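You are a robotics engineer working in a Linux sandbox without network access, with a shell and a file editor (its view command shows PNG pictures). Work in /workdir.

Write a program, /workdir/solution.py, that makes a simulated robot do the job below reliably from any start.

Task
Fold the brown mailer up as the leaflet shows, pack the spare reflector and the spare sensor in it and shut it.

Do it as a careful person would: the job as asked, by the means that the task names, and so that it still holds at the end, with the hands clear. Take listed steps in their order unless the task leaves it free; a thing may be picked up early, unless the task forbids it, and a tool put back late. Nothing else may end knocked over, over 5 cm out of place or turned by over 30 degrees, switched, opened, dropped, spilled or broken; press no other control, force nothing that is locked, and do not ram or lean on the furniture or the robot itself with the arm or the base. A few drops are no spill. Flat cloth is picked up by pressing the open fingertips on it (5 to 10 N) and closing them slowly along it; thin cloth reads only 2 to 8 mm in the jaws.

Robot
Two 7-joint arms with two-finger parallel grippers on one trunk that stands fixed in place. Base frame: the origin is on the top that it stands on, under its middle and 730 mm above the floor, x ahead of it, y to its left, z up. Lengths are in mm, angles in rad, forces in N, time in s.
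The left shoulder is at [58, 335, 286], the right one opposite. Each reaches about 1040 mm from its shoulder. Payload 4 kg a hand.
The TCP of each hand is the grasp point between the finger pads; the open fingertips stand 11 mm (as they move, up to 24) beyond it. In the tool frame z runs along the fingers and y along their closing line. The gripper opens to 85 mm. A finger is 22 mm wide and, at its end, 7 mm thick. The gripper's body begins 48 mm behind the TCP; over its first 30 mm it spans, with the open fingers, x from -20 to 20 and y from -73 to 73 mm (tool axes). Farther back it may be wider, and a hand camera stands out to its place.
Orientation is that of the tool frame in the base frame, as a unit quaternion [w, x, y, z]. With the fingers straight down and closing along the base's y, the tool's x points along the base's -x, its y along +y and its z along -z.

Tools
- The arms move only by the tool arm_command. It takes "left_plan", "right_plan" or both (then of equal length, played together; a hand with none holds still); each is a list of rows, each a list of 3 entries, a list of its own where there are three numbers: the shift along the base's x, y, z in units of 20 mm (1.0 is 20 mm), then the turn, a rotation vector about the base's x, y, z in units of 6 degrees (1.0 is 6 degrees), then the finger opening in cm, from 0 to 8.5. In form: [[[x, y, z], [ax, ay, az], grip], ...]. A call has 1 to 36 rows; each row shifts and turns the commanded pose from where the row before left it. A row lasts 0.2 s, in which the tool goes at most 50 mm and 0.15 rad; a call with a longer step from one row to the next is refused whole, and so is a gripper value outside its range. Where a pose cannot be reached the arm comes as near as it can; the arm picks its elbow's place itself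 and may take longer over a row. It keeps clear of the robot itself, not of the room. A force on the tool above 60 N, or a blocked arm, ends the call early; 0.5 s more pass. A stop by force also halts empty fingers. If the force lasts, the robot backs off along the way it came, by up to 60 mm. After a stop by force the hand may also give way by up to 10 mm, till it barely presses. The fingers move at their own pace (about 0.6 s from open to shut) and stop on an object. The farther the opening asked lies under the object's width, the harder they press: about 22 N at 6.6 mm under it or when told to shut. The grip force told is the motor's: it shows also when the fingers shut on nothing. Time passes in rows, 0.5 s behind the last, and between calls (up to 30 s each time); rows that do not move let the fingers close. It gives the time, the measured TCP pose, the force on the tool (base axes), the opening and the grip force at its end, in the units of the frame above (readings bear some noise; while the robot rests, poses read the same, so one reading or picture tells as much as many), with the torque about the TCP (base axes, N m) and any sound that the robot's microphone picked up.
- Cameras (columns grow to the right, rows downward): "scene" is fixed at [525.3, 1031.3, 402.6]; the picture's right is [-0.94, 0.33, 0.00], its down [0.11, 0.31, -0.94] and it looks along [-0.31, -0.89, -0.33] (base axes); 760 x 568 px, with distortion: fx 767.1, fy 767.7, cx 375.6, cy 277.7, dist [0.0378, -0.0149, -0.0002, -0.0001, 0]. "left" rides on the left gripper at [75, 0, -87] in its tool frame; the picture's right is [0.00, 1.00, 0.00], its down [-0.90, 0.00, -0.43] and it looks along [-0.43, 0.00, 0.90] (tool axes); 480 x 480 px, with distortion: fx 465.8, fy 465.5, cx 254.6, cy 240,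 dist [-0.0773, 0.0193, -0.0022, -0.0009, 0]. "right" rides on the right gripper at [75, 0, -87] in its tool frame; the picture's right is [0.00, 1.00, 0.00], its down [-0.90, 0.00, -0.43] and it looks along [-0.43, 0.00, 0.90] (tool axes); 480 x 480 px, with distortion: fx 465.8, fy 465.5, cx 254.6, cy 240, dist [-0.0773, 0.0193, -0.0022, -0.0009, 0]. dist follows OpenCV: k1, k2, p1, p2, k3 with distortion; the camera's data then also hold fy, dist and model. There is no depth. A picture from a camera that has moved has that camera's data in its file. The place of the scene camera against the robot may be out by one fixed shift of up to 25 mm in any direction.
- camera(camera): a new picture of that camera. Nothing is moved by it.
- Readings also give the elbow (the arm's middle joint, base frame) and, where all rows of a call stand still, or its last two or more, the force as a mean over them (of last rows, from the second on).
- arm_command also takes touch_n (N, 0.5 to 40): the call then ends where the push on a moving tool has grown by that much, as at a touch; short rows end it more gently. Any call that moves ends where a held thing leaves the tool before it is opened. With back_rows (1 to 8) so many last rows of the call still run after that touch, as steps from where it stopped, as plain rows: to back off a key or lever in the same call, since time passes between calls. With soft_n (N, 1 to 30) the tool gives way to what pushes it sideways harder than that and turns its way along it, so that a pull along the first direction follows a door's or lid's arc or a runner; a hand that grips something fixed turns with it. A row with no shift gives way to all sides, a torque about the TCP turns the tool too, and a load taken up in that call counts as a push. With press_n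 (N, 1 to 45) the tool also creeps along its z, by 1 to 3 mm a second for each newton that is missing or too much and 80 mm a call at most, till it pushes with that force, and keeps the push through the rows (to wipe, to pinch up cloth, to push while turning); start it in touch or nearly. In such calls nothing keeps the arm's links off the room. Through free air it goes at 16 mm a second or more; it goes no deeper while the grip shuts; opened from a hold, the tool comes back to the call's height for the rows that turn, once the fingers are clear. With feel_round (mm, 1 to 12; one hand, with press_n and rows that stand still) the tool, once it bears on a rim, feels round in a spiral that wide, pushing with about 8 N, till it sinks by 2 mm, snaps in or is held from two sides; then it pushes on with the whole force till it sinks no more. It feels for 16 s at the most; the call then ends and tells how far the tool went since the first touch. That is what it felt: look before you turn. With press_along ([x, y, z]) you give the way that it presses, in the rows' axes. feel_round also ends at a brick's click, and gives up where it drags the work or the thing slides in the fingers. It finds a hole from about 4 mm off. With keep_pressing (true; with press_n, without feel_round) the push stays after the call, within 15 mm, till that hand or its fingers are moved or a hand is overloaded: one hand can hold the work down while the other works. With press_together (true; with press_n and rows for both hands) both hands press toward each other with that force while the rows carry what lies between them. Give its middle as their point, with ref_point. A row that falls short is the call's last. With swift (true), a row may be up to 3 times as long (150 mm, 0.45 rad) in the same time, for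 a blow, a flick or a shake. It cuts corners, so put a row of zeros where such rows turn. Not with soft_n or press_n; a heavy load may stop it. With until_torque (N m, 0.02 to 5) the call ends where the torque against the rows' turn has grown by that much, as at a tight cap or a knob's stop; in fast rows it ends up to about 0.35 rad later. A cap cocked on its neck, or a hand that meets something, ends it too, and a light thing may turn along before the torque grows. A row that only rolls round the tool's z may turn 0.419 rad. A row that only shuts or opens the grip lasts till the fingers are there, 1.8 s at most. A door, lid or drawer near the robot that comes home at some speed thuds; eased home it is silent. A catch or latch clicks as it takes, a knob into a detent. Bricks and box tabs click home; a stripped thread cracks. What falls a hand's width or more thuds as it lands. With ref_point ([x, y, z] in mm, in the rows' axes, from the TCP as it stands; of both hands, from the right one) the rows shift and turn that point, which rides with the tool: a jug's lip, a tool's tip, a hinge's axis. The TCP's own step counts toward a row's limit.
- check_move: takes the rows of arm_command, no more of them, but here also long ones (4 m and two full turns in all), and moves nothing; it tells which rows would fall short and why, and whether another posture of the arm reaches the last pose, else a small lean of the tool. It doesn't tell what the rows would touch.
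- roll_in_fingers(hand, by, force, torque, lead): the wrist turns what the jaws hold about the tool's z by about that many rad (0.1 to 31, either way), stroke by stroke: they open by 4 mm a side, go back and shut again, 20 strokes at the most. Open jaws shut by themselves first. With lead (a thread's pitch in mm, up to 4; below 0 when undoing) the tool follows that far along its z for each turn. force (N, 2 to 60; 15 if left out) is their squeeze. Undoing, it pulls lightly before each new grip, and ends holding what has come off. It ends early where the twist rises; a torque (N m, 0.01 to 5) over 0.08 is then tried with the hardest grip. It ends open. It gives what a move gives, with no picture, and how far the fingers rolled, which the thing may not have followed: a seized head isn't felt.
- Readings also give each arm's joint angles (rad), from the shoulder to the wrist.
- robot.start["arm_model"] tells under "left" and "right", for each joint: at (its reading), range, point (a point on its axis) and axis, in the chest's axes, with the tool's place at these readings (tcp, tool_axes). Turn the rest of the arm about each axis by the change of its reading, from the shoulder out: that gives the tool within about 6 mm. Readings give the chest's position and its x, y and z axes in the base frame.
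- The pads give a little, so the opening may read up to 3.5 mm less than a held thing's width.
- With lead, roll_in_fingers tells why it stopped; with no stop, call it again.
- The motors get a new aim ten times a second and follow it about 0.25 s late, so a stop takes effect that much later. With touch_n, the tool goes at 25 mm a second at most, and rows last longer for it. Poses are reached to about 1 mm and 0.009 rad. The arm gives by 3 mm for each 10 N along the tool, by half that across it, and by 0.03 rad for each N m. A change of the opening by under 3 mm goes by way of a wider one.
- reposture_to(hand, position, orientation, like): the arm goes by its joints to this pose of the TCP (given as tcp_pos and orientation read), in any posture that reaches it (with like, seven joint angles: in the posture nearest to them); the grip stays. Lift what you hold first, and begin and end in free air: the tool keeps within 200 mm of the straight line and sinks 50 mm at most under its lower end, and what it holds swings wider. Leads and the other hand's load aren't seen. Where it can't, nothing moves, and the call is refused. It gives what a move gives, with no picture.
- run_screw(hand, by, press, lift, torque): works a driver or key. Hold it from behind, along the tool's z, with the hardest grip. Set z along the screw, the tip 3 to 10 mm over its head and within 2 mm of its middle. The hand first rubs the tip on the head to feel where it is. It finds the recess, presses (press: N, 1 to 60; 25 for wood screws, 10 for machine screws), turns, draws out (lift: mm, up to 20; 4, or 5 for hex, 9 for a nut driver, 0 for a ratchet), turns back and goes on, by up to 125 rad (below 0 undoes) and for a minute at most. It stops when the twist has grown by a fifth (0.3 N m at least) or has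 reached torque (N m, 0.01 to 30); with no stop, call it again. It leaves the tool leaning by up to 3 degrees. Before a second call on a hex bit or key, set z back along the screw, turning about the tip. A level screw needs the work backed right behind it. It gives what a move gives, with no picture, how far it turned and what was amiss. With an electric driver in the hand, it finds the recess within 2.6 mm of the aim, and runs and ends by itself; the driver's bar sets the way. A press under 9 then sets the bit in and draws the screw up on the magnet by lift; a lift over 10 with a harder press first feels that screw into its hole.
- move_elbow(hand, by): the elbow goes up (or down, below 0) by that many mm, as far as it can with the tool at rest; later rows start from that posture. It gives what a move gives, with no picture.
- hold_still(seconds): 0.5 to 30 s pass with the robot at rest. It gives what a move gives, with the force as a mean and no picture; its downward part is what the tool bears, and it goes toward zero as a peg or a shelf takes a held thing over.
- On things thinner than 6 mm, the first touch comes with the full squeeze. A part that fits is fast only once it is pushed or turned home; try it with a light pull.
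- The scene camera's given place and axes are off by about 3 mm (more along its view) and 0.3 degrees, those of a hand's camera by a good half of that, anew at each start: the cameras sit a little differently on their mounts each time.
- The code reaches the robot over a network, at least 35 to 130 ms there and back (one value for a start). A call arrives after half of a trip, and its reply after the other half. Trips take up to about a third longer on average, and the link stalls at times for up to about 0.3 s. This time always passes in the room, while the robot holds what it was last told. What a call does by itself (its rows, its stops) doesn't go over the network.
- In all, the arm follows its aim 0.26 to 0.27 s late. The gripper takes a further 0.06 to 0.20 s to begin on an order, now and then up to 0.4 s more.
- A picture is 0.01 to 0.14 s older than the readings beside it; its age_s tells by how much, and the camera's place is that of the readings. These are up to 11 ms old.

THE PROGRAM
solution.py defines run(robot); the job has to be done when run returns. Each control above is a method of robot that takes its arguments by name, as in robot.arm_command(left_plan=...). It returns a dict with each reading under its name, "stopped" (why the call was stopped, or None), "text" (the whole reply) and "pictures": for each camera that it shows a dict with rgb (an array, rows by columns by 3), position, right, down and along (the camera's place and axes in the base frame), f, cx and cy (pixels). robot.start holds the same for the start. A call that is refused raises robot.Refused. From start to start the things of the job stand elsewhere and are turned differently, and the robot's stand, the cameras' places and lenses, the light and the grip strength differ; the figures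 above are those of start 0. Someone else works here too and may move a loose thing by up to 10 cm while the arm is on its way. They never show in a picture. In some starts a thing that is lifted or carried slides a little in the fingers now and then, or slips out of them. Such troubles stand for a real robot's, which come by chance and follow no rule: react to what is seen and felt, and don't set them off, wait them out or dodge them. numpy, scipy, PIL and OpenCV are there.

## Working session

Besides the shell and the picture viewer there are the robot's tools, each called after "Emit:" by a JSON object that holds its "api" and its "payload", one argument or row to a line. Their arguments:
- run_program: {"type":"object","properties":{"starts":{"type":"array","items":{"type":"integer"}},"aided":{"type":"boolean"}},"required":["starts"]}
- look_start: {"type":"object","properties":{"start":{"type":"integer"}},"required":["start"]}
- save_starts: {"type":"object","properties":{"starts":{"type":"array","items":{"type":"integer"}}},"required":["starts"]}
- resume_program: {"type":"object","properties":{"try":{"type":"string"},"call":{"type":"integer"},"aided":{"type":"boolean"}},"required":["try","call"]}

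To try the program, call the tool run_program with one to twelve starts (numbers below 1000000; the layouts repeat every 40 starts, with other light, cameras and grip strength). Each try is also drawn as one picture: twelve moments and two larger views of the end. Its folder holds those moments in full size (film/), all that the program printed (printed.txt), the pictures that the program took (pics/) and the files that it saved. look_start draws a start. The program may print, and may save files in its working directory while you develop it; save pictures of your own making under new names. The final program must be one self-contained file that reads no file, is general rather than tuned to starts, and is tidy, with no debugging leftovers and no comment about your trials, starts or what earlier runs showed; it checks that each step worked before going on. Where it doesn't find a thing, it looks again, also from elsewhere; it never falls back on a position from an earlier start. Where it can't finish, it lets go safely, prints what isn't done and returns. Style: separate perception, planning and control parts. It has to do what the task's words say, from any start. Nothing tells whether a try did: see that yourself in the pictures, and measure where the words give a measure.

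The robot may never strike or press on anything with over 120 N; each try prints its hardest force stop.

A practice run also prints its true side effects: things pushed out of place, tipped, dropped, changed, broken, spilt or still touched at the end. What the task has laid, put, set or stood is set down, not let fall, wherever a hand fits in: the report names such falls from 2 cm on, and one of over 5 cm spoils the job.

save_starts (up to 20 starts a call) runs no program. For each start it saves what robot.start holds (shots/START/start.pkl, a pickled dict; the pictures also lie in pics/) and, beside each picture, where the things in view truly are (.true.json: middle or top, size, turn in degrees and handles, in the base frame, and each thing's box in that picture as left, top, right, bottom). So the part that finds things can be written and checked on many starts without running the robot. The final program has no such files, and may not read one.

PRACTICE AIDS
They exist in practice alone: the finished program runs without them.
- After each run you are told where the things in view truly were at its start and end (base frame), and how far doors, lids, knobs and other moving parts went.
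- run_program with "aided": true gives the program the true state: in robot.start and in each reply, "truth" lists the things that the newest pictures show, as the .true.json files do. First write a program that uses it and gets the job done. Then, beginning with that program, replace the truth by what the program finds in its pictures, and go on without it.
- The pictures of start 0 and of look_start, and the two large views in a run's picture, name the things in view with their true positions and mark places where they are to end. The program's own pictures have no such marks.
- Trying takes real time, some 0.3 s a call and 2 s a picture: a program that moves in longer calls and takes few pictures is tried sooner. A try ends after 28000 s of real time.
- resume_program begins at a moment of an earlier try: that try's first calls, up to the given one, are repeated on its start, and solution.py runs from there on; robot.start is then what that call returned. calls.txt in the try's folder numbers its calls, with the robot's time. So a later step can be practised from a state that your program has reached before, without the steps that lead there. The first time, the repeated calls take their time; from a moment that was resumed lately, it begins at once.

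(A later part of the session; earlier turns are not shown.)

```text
truly, at the end (base frame, mm): brown mailer middle [258.0, -129.0, 2.0], turned 106.0 degrees; spare reflector middle [48.0, 200.0, 9.0], turned -154.0 degrees; brown mailer inside top [254.0, -130.0, 3.0], turned 106.0 degrees; spare sensor middle [272.0, -446.0, 11.0], turned -43.0 degrees; brown mailer left outer wall middle [296.0, -264.0, 2.0], turned to 0.0 degrees (shut 90.0, open 0.0); brown mailer left wall top middle [305.0, -297.0, 2.0], turned to 0.0 degrees (shut 90.0, open 0.0); brown mailer left front ear middle [388.0, -233.0, 2.0], turned to -0.0 degrees (shut 90.0, open 0.0); brown mailer left inner wall middle [314.0, -330.0, 2.0], turned to 0.0 degrees (shut 90.0, open 0.0); brown mailer left back ear middle [201.0, -285.0, 2.0], turned to 0.0 degrees (shut 90.0, open 0.0); brown mailer front wall middle [352.0, -103.0, 2.0], turned to 0.0 degrees (shut 90.0, open 0.0); brown mailer back wall middle [163.0, -155.0, 2.0], turned to -0.0 degrees (shut 90.0, open 0.0); brown mailer right inner wall middle [202.0, 72.0, 2.0], turned to 0.0 degrees (shut 90.0, open 0.0); brown mailer left lid wing middle [102.0, -298.0, 2.0], turned to 0.0 degrees (shut 90.0, open 0.0)
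truly, parts that move: brown mailer front wall turns from 90 (shut) to 0 (open) degrees: 0 at the start, 0 to 0 on the way, 0 at the end; brown mailer right front ear turns from 90 (shut) to 0 (open) degrees: -0 at the start, -0 to -0 on the way, -0 at the end; brown mailer left front ear turns from 90 (shut) to 0 (open) degrees: -0 at the start, -0 to -0 on the way, -0 at the end; brown mailer left inner wall turns from 90 (shut) to 0 (open) degrees: 0 at the start, 0 to 0 on the way, 0 at the end; brown mailer left wall top turns from 90 (shut) to 0 (open) degrees: 0 at the start, 0 to 0 on the way, 0 at the end; brown mailer left outer wall turns from 90 (shut) to 0 (open) degrees: 0 at the start, 0 to 0 on the way, 0 at the end; brown mailer right outer wall turns from 90 (shut) to 0 (open) degrees: 0 at the start, 0 to 0 on the way, 0 at the end; brown mailer left back ear turns from 90 (shut) to 0 (open) degrees: 0 at the start, 0 to 0 on the way, 0 at the end
Traceback (most recent call last):
  File "solution.py", line 1644, in run
    job.attempt(*step)
    ~~~~~~~~~~~^^^^^^^
  File "solution.py", line 1131, in attempt
    return step(*arguments)
  File "solution.py", line 1151, in survey
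    views = self.overview()
  File "solution.py", line 1148, in overview
    for view in self.views_from({HAND[side]: (x, side * y, side * azimuth) for side in SIDES})]
                ~~~~~~~~~~~~~~~^^^^^^^^^^^^^^^^^^^^^^^^^^^^^^^^^^^^^^^^^^^^^^^^^^^^^^^^^^^^^^^
  File "solution.py", line 1144, in views_from
    return [self.eyes.view(hand) for hand in places]
            ~~~~~~~~~~~~~~^^^^^^
  File "solution.py", line 638, in view
    return View(hand, self.arms.picture(hand), self.arms.opening(hand), self.mounts[hand], self.gains[hand])
                      ~~~~~~~~~~~~~~~~~^^^^^^
  File "solution.py", line 936, in picture
    dbg_note(reply, camera)  #DBG
    ~~~~~~~~^^^^^^^^^^^^^^^
  File "solution.py", line 242, in dbg_note
    with open('shots.jsonl','a') as f: print(json.dumps(dict(camera=camera,at=dbg_caller(),truth=TRUTH,seen=SEEN,call=NCALL[0],opening=r[camera+'_opening'])),file=f)
                                                                                                                                       ~^^^^^^^^^^^^^^^^^^^
KeyError: 'left_opening'

start 17: the program crashed; ended at 10 s after 3 calls; force stops 0; side effects: none; picture: runs/043_start17/film.png
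truly, at the start (base frame, mm): brown mailer middle [240.0, 227.0, 2.0], turned 111.0 degrees; spare reflector middle [316.0, 578.0, 9.0], turned 54.0 degrees; brown mailer inside top [236.0, 226.0, 3.0], turned 111.0 degrees; spare sensor middle [75.0, -145.0, 11.0], turned 36.0 degrees; brown mailer left inner wall middle [316.0, 32.0, 2.0], turned to 0.0 degrees (shut 90.0, open 0.0); brown mailer left wall top middle [303.0, 64.0, 2.0], turned to 0.0 degrees (shut 90.0, open 0.0); brown mailer left outer wall middle [291.0, 96.0, 2.0], turned to 0.0 degrees (shut 90.0, open 0.0); brown mailer left front ear middle [379.0, 136.0, 2.0], turned to -0.0 degrees (shut 90.0, open 0.0); brown mailer left back ear middle [199.0, 66.0, 2.0], turned to 0.0 degrees (shut 90.0, open 0.0); rusty roller middle [185.0, 984.0, 28.0], turned 90.0 degrees; brown mailer front wall middle [331.0, 262.0, 2.0], turned to 0.0 degrees (shut 90.0, open 0.0); roller cradle middle [185.0, 1020.0, 10.0], turned 90.0 degrees; brown mailer left lid wing middle [101.0, 44.0, 2.0], turned to 0.0 degrees (shut 90.0, open 0.0); brown mailer back wall middle [149.0, 191.0, 2.0], turned to -0.0 degrees (shut 90.0, open 0.0); brown mailer lid middle [59.0, 157.0, 2.0], turned to -0.0 degrees (shut 90.0, open 0.0)
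truly, at the end (base frame, mm): brown mailer middle [240.0, 227.0, 2.0], turned 111.0 degrees; spare reflector middle [316.0, 578.0, 9.0], turned 54.0 degrees; brown mailer inside top [236.0, 226.0, 3.0], turned 111.0 degrees; spare sensor middle [75.0, -145.0, 11.0], turned 36.0 degrees; brown mailer front wall middle [331.0, 262.0, 2.0], turned to 0.0 degrees (shut 90.0, open 0.0); brown mailer left front ear middle [379.0, 136.0, 2.0], turned to -0.0 degrees (shut 90.0, open 0.0); brown mailer left outer wall middle [291.0, 96.0, 2.0], turned to 0.0 degrees (shut 90.0, open 0.0); brown mailer right front ear middle [282.0, 388.0, 2.0], turned to -0.0 degrees (shut 90.0, open 0.0); brown mailer back wall middle [149.0, 191.0, 2.0], turned to -0.0 degrees (shut 90.0, open 0.0); brown mailer right outer wall middle [190.0, 358.0, 2.0], turned to 0.0 degrees (shut 90.0, open 0.0); brown mailer left wall top middle [303.0, 64.0, 2.0], turned to 0.0 degrees (shut 90.0, open 0.0); brown mailer right wall top middle [177.0, 390.0, 2.0], turned to 0.0 degrees (shut 90.0, open 0.0); brown mailer left back ear middle [199.0, 66.0, 2.0], turned to 0.0 degrees (shut 90.0, open 0.0); brown mailer left inner wall middle [316.0, 32.0, 2.0], turned to 0.0 degrees (shut 90.0, open 0.0)
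truly, parts that move: brown mailer left inner wall turns from 90 (shut) to 0 (open) degrees: 0 at the start, 0 to 0 on the way, 0 at the end; brown mailer left wall top turns from 90 (shut) to 0 (open) degrees: 0 at the start, 0 to 0 on the way, 0 at the end; brown mailer left outer wall turns from 90 (shut) to 0 (open) degrees: 0 at the start, 0 to 0 on the way, 0 at the end; brown mailer left front ear turns from 90 (shut) to 0 (open) degrees: -0 at the start, -0 to -0 on the way, -0 at the end; brown mailer left back ear turns from 90 (shut) to 0 (open) degrees: 0 at the start, 0 to 0 on the way, 0 at the end; brown mailer front wall turns from 90 (shut) to 0 (open) degrees: 0 at the start, 0 to 0 on the way, 0 at the end; brown mailer left lid wing turns from 90 (shut) to 0 (open) degrees: 0 at the start, 0 to 0 on the way, 0 at the end; brown mailer back wall turns from 90 (shut) to 0 (open) degrees: -0 at the start, -0 to -0 on the way, -0 at the end
Traceback (most recent call last):
  File "solution.py", line 1644, in run
    job.attempt(*step)
    ~~~~~~~~~~~^^^^^^^
  File "solution.py", line 1131, in attempt
    return step(*arguments)
  File "solution.py", line 1151, in survey
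    views = self.overview()
  File "solution.py", line 1148, in overview
    for view in self.views_from({HAND[side]: (x, side * y, side * azimuth) for side in SIDES})]
                ~~~~~~~~~~~~~~~^^^^^^^^^^^^^^^^^^^^^^^^^^^^^^^^^^^^^^^^^^^^^^^^^^^^^^^^^^^^^^^
  File "solution.py", line 1144, in views_from
    return [self.eyes.view(hand) for hand in places]
            ~~~~~~~~~~~~~~^^^^^^
  File "solution.py", line 638, in view
    return View(hand, self.arms.picture(hand), self.arms.opening(hand), self.mounts[hand], self.gains[hand])
                      ~~~~~~~~~~~~~~~~~^^^^^^
  File "solution.py", line 936, in picture
    dbg_note(reply, camera)  #DBG
    ~~~~~~~~^^^^^^^^^^^^^^^
  File "solution.py", line 242, in dbg_note
    with open('shots.jsonl','a') as f: print(json.dumps(dict(camera=camera,at=dbg_caller(),truth=TRUTH,seen=SEEN,call=NCALL[0],opening=r[camera+'_opening'])),file=f)
                                                                                                                                       ~^^^^^^^^^^^^^^^^^^^
KeyError: 'left_opening'

start 23: the program crashed; ended at 10 s after 3 calls; force stops 0; side effects: none; picture: runs/043_start23/film.png
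truly, at the start (base frame, mm): brown mailer middle [198.0, 89.0, 2.0], turned 58.0 degrees; spare reflector middle [164.0, 402.0, 9.0], turned 45.0 degrees; brown mailer inside top [195.0, 91.0, 3.0], turned 58.0 degrees; spare sensor middle [44.0, -241.0, 11.0], turned 2.0 degrees; brown mailer front wall middle [281.0, 37.0, 2.0], turned to 0.0 degrees (shut 90.0, open 0.0); brown mailer right front ear middle [352.0, 152.0, 2.0], turned to -0.0 degrees (shut 90.0, open 0.0); brown mailer right outer wall middle [273.0, 207.0, 2.0], turned to 0.0 degrees (shut 90.0, open 0.0); brown mailer right inner wall middle [309.0, 266.0, 2.0], turned to 0.0 degrees (shut 90.0, open 0.0); brown mailer right wall top middle [291.0, 237.0, 2.0], turned to 0.0 degrees (shut 90.0, open 0.0); brown mailer left front ear middle [209.0, -77.0, 2.0], turned to -0.0 degrees (shut 90.0, open 0.0); brown mailer left outer wall middle [124.0, -30.0, 2.0], turned to 0.0 degrees (shut 90.0, open 0.0); brown mailer right back ear middle [188.0, 254.0, 2.0], turned to 0.0 degrees (shut 90.0, open 0.0); brown mailer back wall middle [115.0, 141.0, 2.0], turned to -0.0 degrees (shut 90.0, open 0.0); brown mailer left wall top middle [106.0, -60.0, 2.0], turned to 0.0 degrees (shut 90.0, open 0.0); brown mailer left inner wall middle [87.0, -89.0, 2.0], turned to 0.0 degrees (shut 90.0, open 0.0)
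truly, at the end (base frame, mm): brown mailer middle [198.0, 89.0, 2.0], turned 58.0 degrees; spare reflector middle [164.0, 402.0, 9.0], turned 45.0 degrees; brown mailer inside top [195.0, 91.0, 3.0], turned 58.0 degrees; spare sensor middle [44.0, -241.0, 11.0], turned 2.0 degrees; brown mailer right wall top middle [291.0, 237.0, 2.0], turned to 0.0 degrees (shut 90.0, open 0.0); brown mailer right inner wall middle [309.0, 266.0, 2.0], turned to 0.0 degrees (shut 90.0, open 0.0); brown mailer right outer wall middle [273.0, 207.0, 2.0], turned to 0.0 degrees (shut 90.0, open 0.0); brown mailer right front ear middle [352.0, 152.0, 2.0], turned to -0.0 degrees (shut 90.0, open 0.0); brown mailer right back ear middle [188.0, 254.0, 2.0], turned to 0.0 degrees (shut 90.0, open 0.0); brown mailer left front ear middle [209.0, -77.0, 2.0], turned to -0.0 degrees (shut 90.0, open 0.0); brown mailer front wall middle [281.0, 37.0, 2.0], turned to 0.0 degrees (shut 90.0, open 0.0); brown mailer back wall middle [115.0, 141.0, 2.0], turned to -0.0 degrees (shut 90.0, open 0.0)
truly, parts that move: brown mailer front wall turns from 90 (shut) to 0 (open) degrees: 0 at the start, 0 to 0 on the way, 0 at the end; brown mailer right front ear turns from 90 (shut) to 0 (open) degrees: -0 at the start, -0 to -0 on the way, -0 at the end; brown mailer right outer wall turns from 90 (shut) to 0 (open) degrees: 0 at the start, 0 to 0 on the way, 0 at the end; brown mailer right inner wall turns from 90 (shut) to 0 (open) degrees: 0 at the start, 0 to 0 on the way, 0 at the end; brown mailer right wall top turns from 90 (shut) to 0 (open) degrees: 0 at the start, 0 to 0 on the way, 0 at the end; brown mailer left front ear turns from 90 (shut) to 0 (open) degrees: -0 at the start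, -0 to -0 on the way, -0 at the end; brown mailer left outer wall turns from 90 (shut) to 0 (open) degrees: 0 at the start, 0 to 0 on the way, 0 at the end; brown mailer right back ear turns from 90 (shut) to 0 (open) degrees: 0 at the start, 0 to 0 on the way, 0 at the end
Traceback (most recent call last):
  File "solution.py", line 1644, in run
    job.attempt(*step)
    ~~~~~~~~~~~^^^^^^^
  File "solution.py", line 1131, in attempt
    return step(*arguments)
  File "solution.py", line 1151, in survey
    views = self.overview()
  File "solution.py", line 1148, in overview
    for view in self.views_from({HAND[side]: (x, side * y, side * azimuth) for side in SIDES})]
                ~~~~~~~~~~~~~~~^^^^^^^^^^^^^^^^^^^^^^^^^^^^^^^^^^^^^^^^^^^^^^^^^^^^^^^^^^^^^^^
  File "solution.py", line 1144, in views_from
    return [self.eyes.view(hand) for hand in places]
            ~~~~~~~~~~~~~~^^^^^^
  File "solution.py", line 638, in view
    return View(hand, self.arms.picture(hand), self.arms.opening(hand), self.mounts[hand], self.gains[hand])
                      ~~~~~~~~~~~~~~~~~^^^^^^
  File "solution.py", line 936, in picture
    dbg_note(reply, camera)  #DBG
    ~~~~~~~~^^^^^^^^^^^^^^^
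  File "solution.py", line 242, in dbg_note
    with open('shots.jsonl','a') as f: print(json.dumps(dict(camera=camera,at=dbg_caller(),truth=TRUTH,seen=SEEN,call=NCALL[0],opening=r[camera+'_opening'])),file=f)
                                                                                                                                       ~^^^^^^^^^^^^^^^^^^^
KeyError: 'left_opening'

start 38: the program crashed; ended at 4 s after 2 calls; force stops 0; side effects: none; picture: runs/043_start38/film.png
truly, at the start (base frame, mm): brown mailer middle [156.0, -20.0, 2.0], turned 76.0 degrees; spare reflector middle [180.0, 308.0, 9.0], turned 159.0 degrees; brown mailer inside top [153.0, -19.0, 3.0], turned 76.0 degrees; spare sensor middle [262.0, -374.0, 11.0], turned 111.0 degrees; brown mailer right front ear middle [283.0, 87.0, 2.0], turned to -0.0 degrees (shut 90.0, open 0.0); brown mailer right inner wall middle [208.0, 183.0, 2.0], turned to 0.0 degrees (shut 90.0, open 0.0); brown mailer right wall top middle [199.0, 149.0, 2.0], turned to 0.0 degrees (shut 90.0, open 0.0); brown mailer right outer wall middle [191.0, 116.0, 2.0], turned to 0.0 degrees (shut 90.0, open 0.0); brown mailer front wall middle [251.0, -44.0, 2.0], turned to 0.0 degrees (shut 90.0, open 0.0); brown mailer left front ear middle [217.0, -175.0, 2.0], turned to -0.0 degrees (shut 90.0, open 0.0); brown mailer right back ear middle [96.0, 134.0, 2.0], turned to 0.0 degrees (shut 90.0, open 0.0)
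truly, at the end (base frame, mm): brown mailer middle [156.0, -20.0, 2.0], turned 76.0 degrees; spare reflector middle [180.0, 308.0, 9.0], turned 159.0 degrees; brown mailer inside top [153.0, -19.0, 3.0], turned 76.0 degrees; spare sensor middle [262.0, -374.0, 11.0], turned 111.0 degrees; brown mailer left front ear middle [217.0, -175.0, 2.0], turned to -0.0 degrees (shut 90.0, open 0.0); brown mailer right inner wall middle [208.0, 183.0, 2.0], turned to 0.0 degrees (shut 90.0, open 0.0); brown mailer right wall top middle [199.0, 149.0, 2.0], turned to 0.0 degrees (shut 90.0, open 0.0); brown mailer right front ear middle [283.0, 87.0, 2.0], turned to -0.0 degrees (shut 90.0, open 0.0); brown mailer right outer wall middle [191.0, 116.0, 2.0], turned to 0.0 degrees (shut 90.0, open 0.0); brown mailer left wall top middle [114.0, -190.0, 2.0], turned to 0.0 degrees (shut 90.0, open 0.0); brown mailer left inner wall middle [105.0, -223.0, 2.0], turned to 0.0 degrees (shut 90.0, open 0.0); brown mailer left outer wall middle [122.0, -156.0, 2.0], turned to 0.0 degrees (shut 90.0, open 0.0); brown mailer front wall middle [251.0, -44.0, 2.0], turned to 0.0 degrees (shut 90.0, open 0.0)
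truly, parts that move: brown mailer right front ear turns from 90 (shut) to 0 (open) degrees: -0 at the start, -0 to -0 on the way, -0 at the end; brown mailer right inner wall turns from 90 (shut) to 0 (open) degrees: 0 at the start, 0 to 0 on the way, 0 at the end; brown mailer right wall top turns from 90 (shut) to 0 (open) degrees: 0 at the start, 0 to 0 on the way, 0 at the end; brown mailer right outer wall turns from 90 (shut) to 0 (open) degrees: 0 at the start, 0 to 0 on the way, 0 at the end; brown mailer front wall turns from 90 (shut) to 0 (open) degrees: 0 at the start, 0 to 0 on the way, 0 at the end; brown mailer left front ear turns from 90 (shut) to 0 (open) degrees: -0 at the start, -0 to -0 on the way, -0 at the end; brown mailer right back ear turns from 90 (shut) to 0 (open) degrees: 0 at the start, 0 to 0 on the way, 0 at the end; brown mailer left wall top turns from 90 (shut) to 0 (open) degrees: 0 at the start, 0 to 0 on the way, 0 at the end
Traceback (most recent call last):
  File "solution.py", line 1644, in run
    job.attempt(*step)
    ~~~~~~~~~~~^^^^^^^
  File "solution.py", line 1131, in attempt
    return step(*arguments)
  File "solution.py", line 1151, in survey
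    views = self.overview()
  File "solution.py", line 1148, in overview
    for view in self.views_from({HAND[side]: (x, side * y, side * azimuth) for side in SIDES})]
                ~~~~~~~~~~~~~~~^^^^^^^^^^^^^^^^^^^^^^^^^^^^^^^^^^^^^^^^^^^^^^^^^^^^^^^^^^^^^^^
  File "solution.py", line 1144, in views_from
    return [self.eyes.view(hand) for hand in places]
            ~~~~~~~~~~~~~~^^^^^^
  File "solution.py", line 638, in view
    return View(hand, self.arms.picture(hand), self.arms.opening(hand), self.mounts[hand], self.gains[hand])
                      ~~~~~~~~~~~~~~~~~^^^^^^
  File "solution.py", line 936, in picture
    dbg_note(reply, camera)  #DBG
    ~~~~~~~~^^^^^^^^^^^^^^^
  File "solution.py", line 242, in dbg_note
    with open('shots.jsonl','a') as f: print(json.dumps(dict(camera=camera,at=dbg_caller(),truth=TRUTH,seen=SEEN,call=NCALL[0],opening=r[camera+'_opening'])),file=f)
                                                                                                                                       ~^^^^^^^^^^^^^^^^^^^
KeyError: 'left_opening'

start 4: the program crashed; ended at 10 s after 3 calls; force stops 0; side effects: none; picture: runs/043_start4/film.png
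truly, at the start (base frame, mm): brown mailer middle [202.0, 122.0, 2.0], turned 54.0 degrees; spare reflector middle [192.0, 409.0, 9.0], turned 178.0 degrees; brown mailer inside top [199.0, 125.0, 3.0], turned 54.0 degrees; spare sensor middle [98.0, -193.0, 11.0], turned -145.0 degrees; brown mailer front wall middle [281.0, 65.0, 2.0], turned to 0.0 degrees (shut 90.0, open 0.0); brown mailer right front ear middle [360.0, 175.0, 2.0], turned to -0.0 degrees (shut 90.0, open 0.0); brown mailer left front ear middle [201.0, -44.0, 2.0], turned to -0.0 degrees (shut 90.0, open 0.0); brown mailer right outer wall middle [285.0, 236.0, 2.0], turned to 0.0 degrees (shut 90.0, open 0.0); brown mailer right wall top middle [305.0, 264.0, 2.0], turned to 0.0 degrees (shut 90.0, open 0.0); brown mailer right inner wall middle [325.0, 292.0, 2.0], turned to 0.0 degrees (shut 90.0, open 0.0); brown mailer left outer wall middle [120.0, 9.0, 2.0], turned to 0.0 degrees (shut 90.0, open 0.0); brown mailer left wall top middle [100.0, -19.0, 2.0], turned to 0.0 degrees (shut 90.0, open 0.0); brown mailer back wall middle [123.0, 180.0, 2.0], turned to -0.0 degrees (shut 90.0, open 0.0); brown mailer right back ear middle [203.0, 288.0, 2.0], turned to 0.0 degrees (shut 90.0, open 0.0); brown mailer left inner wall middle [79.0, -47.0, 2.0], turned to 0.0 degrees (shut 90.0, open 0.0); brown mailer left back ear middle [45.0, 70.0, 2.0], turned to 0.0 degrees (shut 90.0, open 0.0)
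truly, at the end (base frame, mm): brown mailer middle [202.0, 122.0, 2.0], turned 54.0 degrees; spare reflector middle [192.0, 409.0, 9.0], turned 178.0 degrees; brown mailer inside top [199.0, 125.0, 3.0], turned 54.0 degrees; spare sensor middle [98.0, -193.0, 11.0], turned -145.0 degrees; brown mailer right outer wall middle [285.0, 236.0, 2.0], turned to 0.0 degrees (shut 90.0, open 0.0); brown mailer right wall top middle [305.0, 264.0, 2.0], turned to 0.0 degrees (shut 90.0, open 0.0); brown mailer right inner wall middle [325.0, 292.0, 2.0], turned to 0.0 degrees (shut 90.0, open 0.0); brown mailer right front ear middle [360.0, 175.0, 2.0], turned to -0.0 degrees (shut 90.0, open 0.0); brown mailer right back ear middle [203.0, 288.0, 2.0], turned to 0.0 degrees (shut 90.0, open 0.0); brown mailer front wall middle [281.0, 65.0, 2.0], turned to 0.0 degrees (shut 90.0, open 0.0); brown mailer back wall middle [123.0, 180.0, 2.0], turned to -0.0 degrees (shut 90.0, open 0.0); brown mailer right lid wing middle [114.0, 335.0, 2.0], turned to 0.0 degrees (shut 90.0, open 0.0)
truly, parts that move: brown mailer front wall turns from 90 (shut) to 0 (open) degrees: 0 at the start, 0 to 0 on the way, 0 at the end; brown mailer right front ear turns from 90 (shut) to 0 (open) degrees: -0 at the start, -0 to -0 on the way, -0 at the end; brown mailer left front ear turns from 90 (shut) to 0 (open) degrees: -0 at the start, -0 to -0 on the way, -0 at the end; brown mailer right outer wall turns from 90 (shut) to 0 (open) degrees: 0 at the start, 0 to 0 on the way, 0 at the end; brown mailer right wall top turns from 90 (shut) to 0 (open) degrees: 0 at the start, 0 to 0 on the way, 0 at the end; brown mailer right inner wall turns from 90 (shut) to 0 (open) degrees: 0 at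 the start, 0 to 0 on the way, 0 at the end; brown mailer left outer wall turns from 90 (shut) to 0 (open) degrees: 0 at the start, 0 to 0 on the way, 0 at the end; brown mailer left wall top turns from 90 (shut) to 0 (open) degrees: 0 at the start, 0 to 0 on the way, 0 at the end
Traceback (most recent call last):
  File "solution.py", line 1644, in run
    job.attempt(*step)
    ~~~~~~~~~~~^^^^^^^
  File "solution.py", line 1131, in attempt
    return step(*arguments)
  File "solution.py", line 1151, in survey
    views = self.overview()
  File "solution.py", line 1148, in overview
    for view in self.views_from({HAND[side]: (x, side * y, side * azimuth) for side in SIDES})]
                ~~~~~~~~~~~~~~~^^^^^^^^^^^^^^^^^^^^^^^^^^^^^^^^^^^^^^^^^^^^^^^^^^^^^^^^^^^^^^^
  File "solution.py", line 1144, in views_from
    return [self.eyes.view(hand) for hand in places]
            ~~~~~~~~~~~~~~^^^^^^
  File "solution.py", line 638, in view
    return View(hand, self.arms.picture(hand), self.arms.opening(hand), self.mounts[hand], self.gains[hand])
                      ~~~~~~~~~~~~~~~~~^^^^^^
  File "solution.py", line 936, in picture
    dbg_note(reply, camera)  #DBG
    ~~~~~~~~^^^^^^^^^^^^^^^
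  File "solution.py", line 242, in dbg_note
    with open('shots.jsonl','a') as f: print(json.dumps(dict(camera=camera,at=dbg_caller(),truth=TRUTH,seen=SEEN,call=NCALL[0],opening=r[camera+'_opening'])),file=f)
                                                                                                                                       ~^^^^^^^^^^^^^^^^^^^
KeyError: 'left_opening'

start 10: the program crashed; ended at 10 s after 3 calls; force stops 0; side effects: none; picture: runs/043_start10/film.png
truly, at the start (base frame, mm): brown mailer middle [227.0, -67.0, 2.0], turned 85.0 degrees; spare reflector middle [82.0, 166.0, 9.0], turned 148.0 degrees; brown mailer inside top [223.0, -67.0, 3.0], turned 85.0 degrees; spare sensor middle [171.0, -426.0, 11.0], turned 168.0 degrees; brown mailer front wall middle [324.0, -76.0, 2.0], turned to 0.0 degrees (shut 90.0, open 0.0); brown mailer left front ear middle [311.0, -210.0, 2.0], turned to -0.0 degrees (shut 90.0, open 0.0); brown mailer right front ear middle [335.0, 58.0, 2.0], turned to -0.0 degrees (shut 90.0, open 0.0); brown mailer left inner wall middle [208.0, -276.0, 2.0], turned to 0.0 degrees (shut 90.0, open 0.0); brown mailer left wall top middle [211.0, -242.0, 2.0], turned to 0.0 degrees (shut 90.0, open 0.0); brown mailer left outer wall middle [214.0, -207.0, 2.0], turned to 0.0 degrees (shut 90.0, open 0.0); lid middle [230.0, -810.0, 22.0], turned -90.0 degrees
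truly, at the end (base frame, mm): brown mailer middle [227.0, -67.0, 2.0], turned 85.0 degrees; spare reflector middle [82.0, 166.0, 9.0], turned 148.0 degrees; brown mailer inside top [223.0, -67.0, 3.0], turned 85.0 degrees; spare sensor middle [171.0, -426.0, 11.0], turned 168.0 degrees; brown mailer left front ear middle [311.0, -210.0, 2.0], turned to -0.0 degrees (shut 90.0, open 0.0); brown mailer left wall top middle [211.0, -242.0, 2.0], turned to 0.0 degrees (shut 90.0, open 0.0); brown mailer left outer wall middle [214.0, -207.0, 2.0], turned to 0.0 degrees (shut 90.0, open 0.0); brown mailer left inner wall middle [208.0, -276.0, 2.0], turned to 0.0 degrees (shut 90.0, open 0.0); brown mailer right inner wall middle [246.0, 141.0, 2.0], turned to 0.0 degrees (shut 90.0, open 0.0); brown mailer right wall top middle [243.0, 107.0, 2.0], turned to 0.0 degrees (shut 90.0, open 0.0); brown mailer front wall middle [324.0, -76.0, 2.0], turned to 0.0 degrees (shut 90.0, open 0.0); brown mailer right outer wall middle [239.0, 72.0, 2.0], turned to 0.0 degrees (shut 90.0, open 0.0); brown mailer right front ear middle [335.0, 58.0, 2.0], turned to -0.0 degrees (shut 90.0, open 0.0); brown mailer left back ear middle [118.0, -193.0, 2.0], turned to 0.0 degrees (shut 90.0, open 0.0)
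truly, parts that move: brown mailer front wall turns from 90 (shut) to 0 (open) degrees: 0 at the start, 0 to 0 on the way, 0 at the end; brown mailer left front ear turns from 90 (shut) to 0 (open) degrees: -0 at the start, -0 to -0 on the way, -0 at the end; brown mailer right front ear turns from 90 (shut) to 0 (open) degrees: -0 at the start, -0 to -0 on the way, -0 at the end; brown mailer left inner wall turns from 90 (shut) to 0 (open) degrees: 0 at the start, 0 to 0 on the way, 0 at the end; brown mailer left wall top turns from 90 (shut) to 0 (open) degrees: 0 at the start, 0 to 0 on the way, 0 at the end; brown mailer left outer wall turns from 90 (shut) to 0 (open) degrees: 0 at the start, 0 to 0 on the way, 0 at the end; brown mailer right inner wall turns from 90 (shut) to 0 (open) degrees: 0 at the start, 0 to 0 on the way, 0 at the end; brown mailer right wall top turns from 90 (shut) to 0 (open) degrees: 0 at the start, 0 to 0 on the way, 0 at the end
Traceback (most recent call last):
  File "solution.py", line 1644, in run
    job.attempt(*step)
    ~~~~~~~~~~~^^^^^^^
  File "solution.py", line 1131, in attempt
    return step(*arguments)
  File "solution.py", line 1151, in survey
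    views = self.overview()
  File "solution.py", line 1148, in overview
    for view in self.views_from({HAND[side]: (x, side * y, side * azimuth) for side in SIDES})]
                ~~~~~~~~~~~~~~~^^^^^^^^^^^^^^^^^^^^^^^^^^^^^^^^^^^^^^^^^^^^^^^^^^^^^^^^^^^^^^^
  File "solution.py", line 1144, in views_from
    return [self.eyes.view(hand) for hand in places]
            ~~~~~~~~~~~~~~^^^^^^
  File "solution.py", line 638, in view
    return View(hand, self.arms.picture(hand), self.arms.opening(hand), self.mounts[hand], self.gains[hand])
                      ~~~~~~~~~~~~~~~~~^^^^^^
  File "solution.py", line 936, in picture
    dbg_note(reply, camera)  #DBG
    ~~~~~~~~^^^^^^^^^^^^^^^
  File "solution.py", line 242, in dbg_note
    with open('shots.jsonl','a') as f: print(json.dumps(dict(camera=camera,at=dbg_caller(),truth=TRUTH,seen=SEEN,call=NCALL[0],opening=r[camera+'_opening'])),file=f)
                                                                                                                                       ~^^^^^^^^^^^^^^^^^^^
KeyError: 'left_opening'
```

```bash
cd /workdir && sed -n 292,362p src/e_job.py; cat src/c_control.py
```

```text
    def fetch_blank(self):
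        """Raises the front wall and carries the blank by it to the work place. Returns the side of the hand."""
        for side, u, azimuth, lean, place, frame in plan_handles(self.mailer, self.work)[:15]:
            hand, rotation = HAND[side], self.mailer.tool(azimuth, lean)
            goals = {hand: front_crease(self.mailer, u).prop(rotation, 80, 63),
                     HAND[-side]: tips_on(self.mailer.point(*place), self.mailer.tool(*frame), OPEN)}
            if self.arms.reaches(self.arms.routes(goals)):
                break
        else:
            raise StepFailed("the hands cannot get at the front wall")
        dbg("handle", side, u, azimuth, lean, place, frame)  #DBG
        self.arms.travel({hand: self.look_pose(side), HAND[-side]: shifted(goals[HAND[-side]], 180 * UP)})
        self.pin(HAND[-side], place, frame)
        expected = self.mailer
        self.glance([side])
        require(np.linalg.norm(self.mailer.point(*place) - expected.point(*place)) < 20, "the blank has been moved")
        if self.mailer["front"] < 28:
            self.raise_edge(hand, rotation, front_crease(self.mailer, u), 63)
            self.ease_back(hand, rotation, front_crease(self.mailer, u), 63)
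            self.look([side], {"front": 36})
            require(self.mailer["front"] > 25, "the front wall did not rise")
        path = front_pinch(self.mailer, u, azimuth)
        self.arms.travel({hand: path[0]})
        self.follow(hand, path[1:] + still(3), 8)
        self.require_pinch(hand, "front wall")
        self.arms.travel({HAND[-side]: (self.work.point(-side * 120, 40, 160), self.work.tool(180), None)})
        self.arms.follow(hand, [carried(path[-1], self.mailer, self.work)] + still(2), 9, spin=1.8)
        self.mailer = self.mailer.changed(WORK_PLACE)
        self.require_pinch(hand, "front wall")
        return side

    def fold_front_wall(self):
        """Brings the blank to the work place and creases the front wall so far that it stays upright."""
        side = 1 if self.at_work_place() and self.mailer["front"] > 28 else self.fetch_blank()
        hand = HAND[side]
        self.pin(HAND[-side], (-side * 15, 50, CARD), (side * 180, -10))
        pose = with_grip(self.arms.here(hand), 60)
        self.follow(hand, [pose] * 3 + [shifted(drawn_back(pose, 35), -15 * self.mailer.v)])
        upright, leaning = self.mailer.tool(-side * 90), self.mailer.tool(-side * 90, 20, side * 5)
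        self.look([side], {"front": 36}, 15)
        require(self.at_work_place() and self.mailer["front"] > 25, "the blank has not come to the work place")
        crease = front_crease(self.mailer, side * 35)
        self.arms.travel({hand: crease.prop(upright, 25, 72)})
        self.follow(hand, [crease.prop(upright, angle, 63) for angle in (40, 55, 68, 80)]
                    + crease.sweep(upright, (95, 110), 48) + crease.sweep(leaning, (125, 140), 52), 8)
        flat = crease.push(leaning, 175, 52)
        self.arms.follow(hand, [crease.push(leaning, 160, 52), flat, shifted(flat, -5.4 * UP)] + still(1), 3)
        self.follow(hand, crease.sweep(leaning, (165, 150, 135, 120, 100, 85), 52)
                    + [tips_on(self.mailer.point(side * 35, -100, 52), leaning)], 8)
        self.look(SIDES, {"front": 86, **{("front ear", side): -39 for side in SIDES}})
        require(self.mailer["front"] > 72, "the front wall does not stay up")

    def crease_side(self, side):
        """Turns both ears of a side in, and starts the crease of its inner wall."""
        hand, outward = HAND[side], side * self.mailer.u
        front_ear, back_ear, inner = ("front ear", side), ("back ear", side), ("inner", side)
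        self.pin(HAND[-side], (-side * 68, 56, CARD), (-side * 80,))
        self.look([side])
        mailer = self.mailer
        if mailer[front_ear] < 70:
            crease, rotation = Crease(mailer.point(side * 104.5, -66.5, 32), outward, mailer.v), mailer.tool(0, 10)
            self.arms.travel({hand: crease.push(rotation, -65, 45)})
            self.follow(hand, crease.sweep(rotation, [*range(-40, 161, 20), 175], 45), 10)
            self.follow(hand, crease.sweep(rotation, (160, 140, 120, 100, 80, 65), 45), 10)
        if mailer[back_ear] < 70:
            crease, rotation = Crease(mailer.point(side * 104.5, 98, CARD / 2), outward), mailer.tool(0, 25)
            self.raise_edge(hand, rotation, crease, 62.5, bite=9)
            self.follow(hand, crease.sweep(rotation, (95, 110, 125, 140, 155, 166, 175), 46), 8)
            self.follow(hand, crease.sweep(rotation, (160, 140, 120, 100, 85), 46) + [crease.beside(rotation, 36, 46)], 10)
        if mailer[inner] < 22:

# ------------------------------------------------------------------------------------------
# Control
# ------------------------------------------------------------------------------------------


class StepFailed(Exception):
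    """A step did not come out as it should."""


class Arms:
    """Takes the hands through waypoints (position, rotation, opening); None keeps an entry as it is."""

    ROWS = 36
    CRUISE = 150

    def __init__(self, robot):
        self.robot = robot
        self.reply = robot.start
        self.aim = {hand: self.pose(hand) for hand in HANDS}
        self.grip = {hand: float(np.clip(self.opening(hand), 0, OPEN)) for hand in HANDS}
        self.clicks = 0
        dbg_note(robot.start)  #DBG

    def pose(self, hand):
        w, x, y, z = self.reply[hand + "_orientation"]
        return vec(*self.reply[hand + "_tcp_pos"]), Rotation.from_quat([x, y, z, w]).as_matrix()

    def force(self, hand):
        return vec(*self.reply[hand + "_contact_force"])

    def opening(self, hand):
        return self.reply[hand + "_opening"]

    def here(self, hand):
        return (*self.aim[hand], self.grip[hand])

    def picture(self, camera):
        reply = self.robot.camera(camera=camera)
        dbg_note(reply, camera)  #DBG
        return reply["pictures"][camera]

    def _rows(self, paths, speed, spin):
        """Rows for each hand, the waypoint that each row leads to, and the waypoints filled in."""
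        rows, filled, owner = {hand: [] for hand in paths}, {hand: [] for hand in paths}, []
        for i in range(max(map(len, paths.values()))):
            steps = {}
            for hand, path in paths.items():
                last = filled[hand][-1] if i else self.here(hand)
                new = [old if entry is None else entry for entry, old in zip(path[min(i, len(path) - 1)], last)]
                filled[hand].append(new)
                steps[hand] = new[0] - last[0], turn_vector(new[1] @ last[1].T), new[2]
            count = int(max(1, *(np.ceil(max(np.linalg.norm(shift) / speed, np.linalg.norm(twist) / spin))
                                 for shift, twist, _ in steps.values())))
            for hand, (shift, twist, opening) in steps.items():
                rows[hand] += [[(shift / count / 20).tolist(), (twist / count / 6).tolist(), opening / 10]] * count
            owner += [i] * count
        return rows, owner, filled

    def move(self, paths, speed=45, spin=8, carrying=False, **options):
        """Plays the paths together, at speed mm and spin degrees a row. Tells whether they ran to their end."""
        rows, owner, filled = self._rows(paths, speed, spin)
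        for first in range(0, len(owner), self.ROWS):
            plans = {hand + "_plan": rows[hand][first:first + self.ROWS] for hand in paths}
            self.reply = self.robot.arm_command(**plans, **options)
            self.clicks += sum(line.count("click") for line in self.reply["text"].split("\n") if "heard" in line)
            stopped, short = self.reply["stopped"], "out of reach" in self.reply["text"]
            dbg_note(self.reply)  #DBG
            if stopped or short:
                break
        dbg_move(self, filled)  #DBG
        for hand in paths:
            self.aim[hand] = self.pose(hand) if stopped or short else tuple(filled[hand][-1][:2])
            self.grip[hand] = filled[hand][-1][2]
        if stopped and "left the tool" in stopped and not carrying:
            row = first + int(stopped.split("row ")[1].split()[0].strip(":")) - 1
            rest = owner[min(row, len(owner) - 1)]
            return self.move({hand: filled[hand][rest:] for hand in paths}, speed, spin, **options)
        return not stopped and not short

    def follow(self, hand, path, speed=45, spin=8, **options):
        return self.move({hand: path}, speed, spin, **options)

    def feel(self, hand, shift, force, speed=5):
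        """Goes straight on by shift, or till the tool meets that force. Returns how far it went."""
        (position, rotation), length = self.aim[hand], np.linalg.norm(shift)
        if self.follow(hand, [(position + shift, None, None)], speed, carrying=True, touch_n=force):
            return length
        gone = (self.pose(hand)[0] - position) @ shift / length
        if "row's line" in (self.reply["stopped"] or ""):
            self.aim[hand] = position + gone * shift / length, rotation
        return gone

    def trouble(self):
        return self.reply["stopped"] or "out of reach"

    def route(self, hand, goal, height=CRUISE):
        wound = -SIDE[hand] * np.degrees(self.reply[hand + "_joint angles"][6])
        return free_route(hand, self.here(hand), goal, height, wound)

    def routes(self, goals, height=CRUISE):
        """Routes of equal length for these hands, so that they come down together."""
        paths = {hand: self.route(hand, goal, height) for hand, goal in goals.items()}
        length = max(map(len, paths.values()))
        for path in paths.values():
            path[-1:-1] = [path[-2]] * (length - len(path))
        return paths

    def travel(self, goals, height=CRUISE):
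        """Goes through free air to a waypoint for each hand, and comes to rest there."""
        def go():
            return self.move({hand: path + path[-1:] * 2 for hand, path in self.routes(goals, height).items()}, spin=8.4)

        if go():
            return
        if not self.reply["stopped"]:
            for hand, goal in goals.items():
                self.reposture(hand, goal)
            if go():
                return
        raise StepFailed(f"a hand did not get to its place ({self.trouble()})")

    def reposture(self, hand, goal, height=330):
        """Brings the arm by its joints, high over the bench, into a plain posture above goal."""
        start, goal = (shifted(pose, max(0, height - pose[0][2]) * UP) for pose in (self.here(hand), goal))
        self.follow(hand, [start])
        x, y, z, w = Rotation.from_matrix(goal[1]).as_quat()
        self.reply = self.robot.reposture_to(hand=hand, position=goal[0].tolist(), orientation=[w, x, y, z],
                                             like=upright_posture(hand, goal))
        dbg_note(self.reply); dbg("REPOSTURE", hand, self.pose(hand)[0], self.reply["stopped"])  #DBG
        self.aim[hand] = self.pose(hand)

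    def reaches(self, paths):
        """Asks the robot whether the hands can go along these paths together."""
        rows, _, _ = self._rows(paths, 1000, 90)
        try:
            reply = self.robot.check_move(**{hand + "_plan": rows[hand] for hand in paths})
        except self.robot.Refused:
            return False
        NCALL[0] += 1; dbg("check", *paths, reply["text"][:200])  #DBG
        return "short" not in reply["text"]
```

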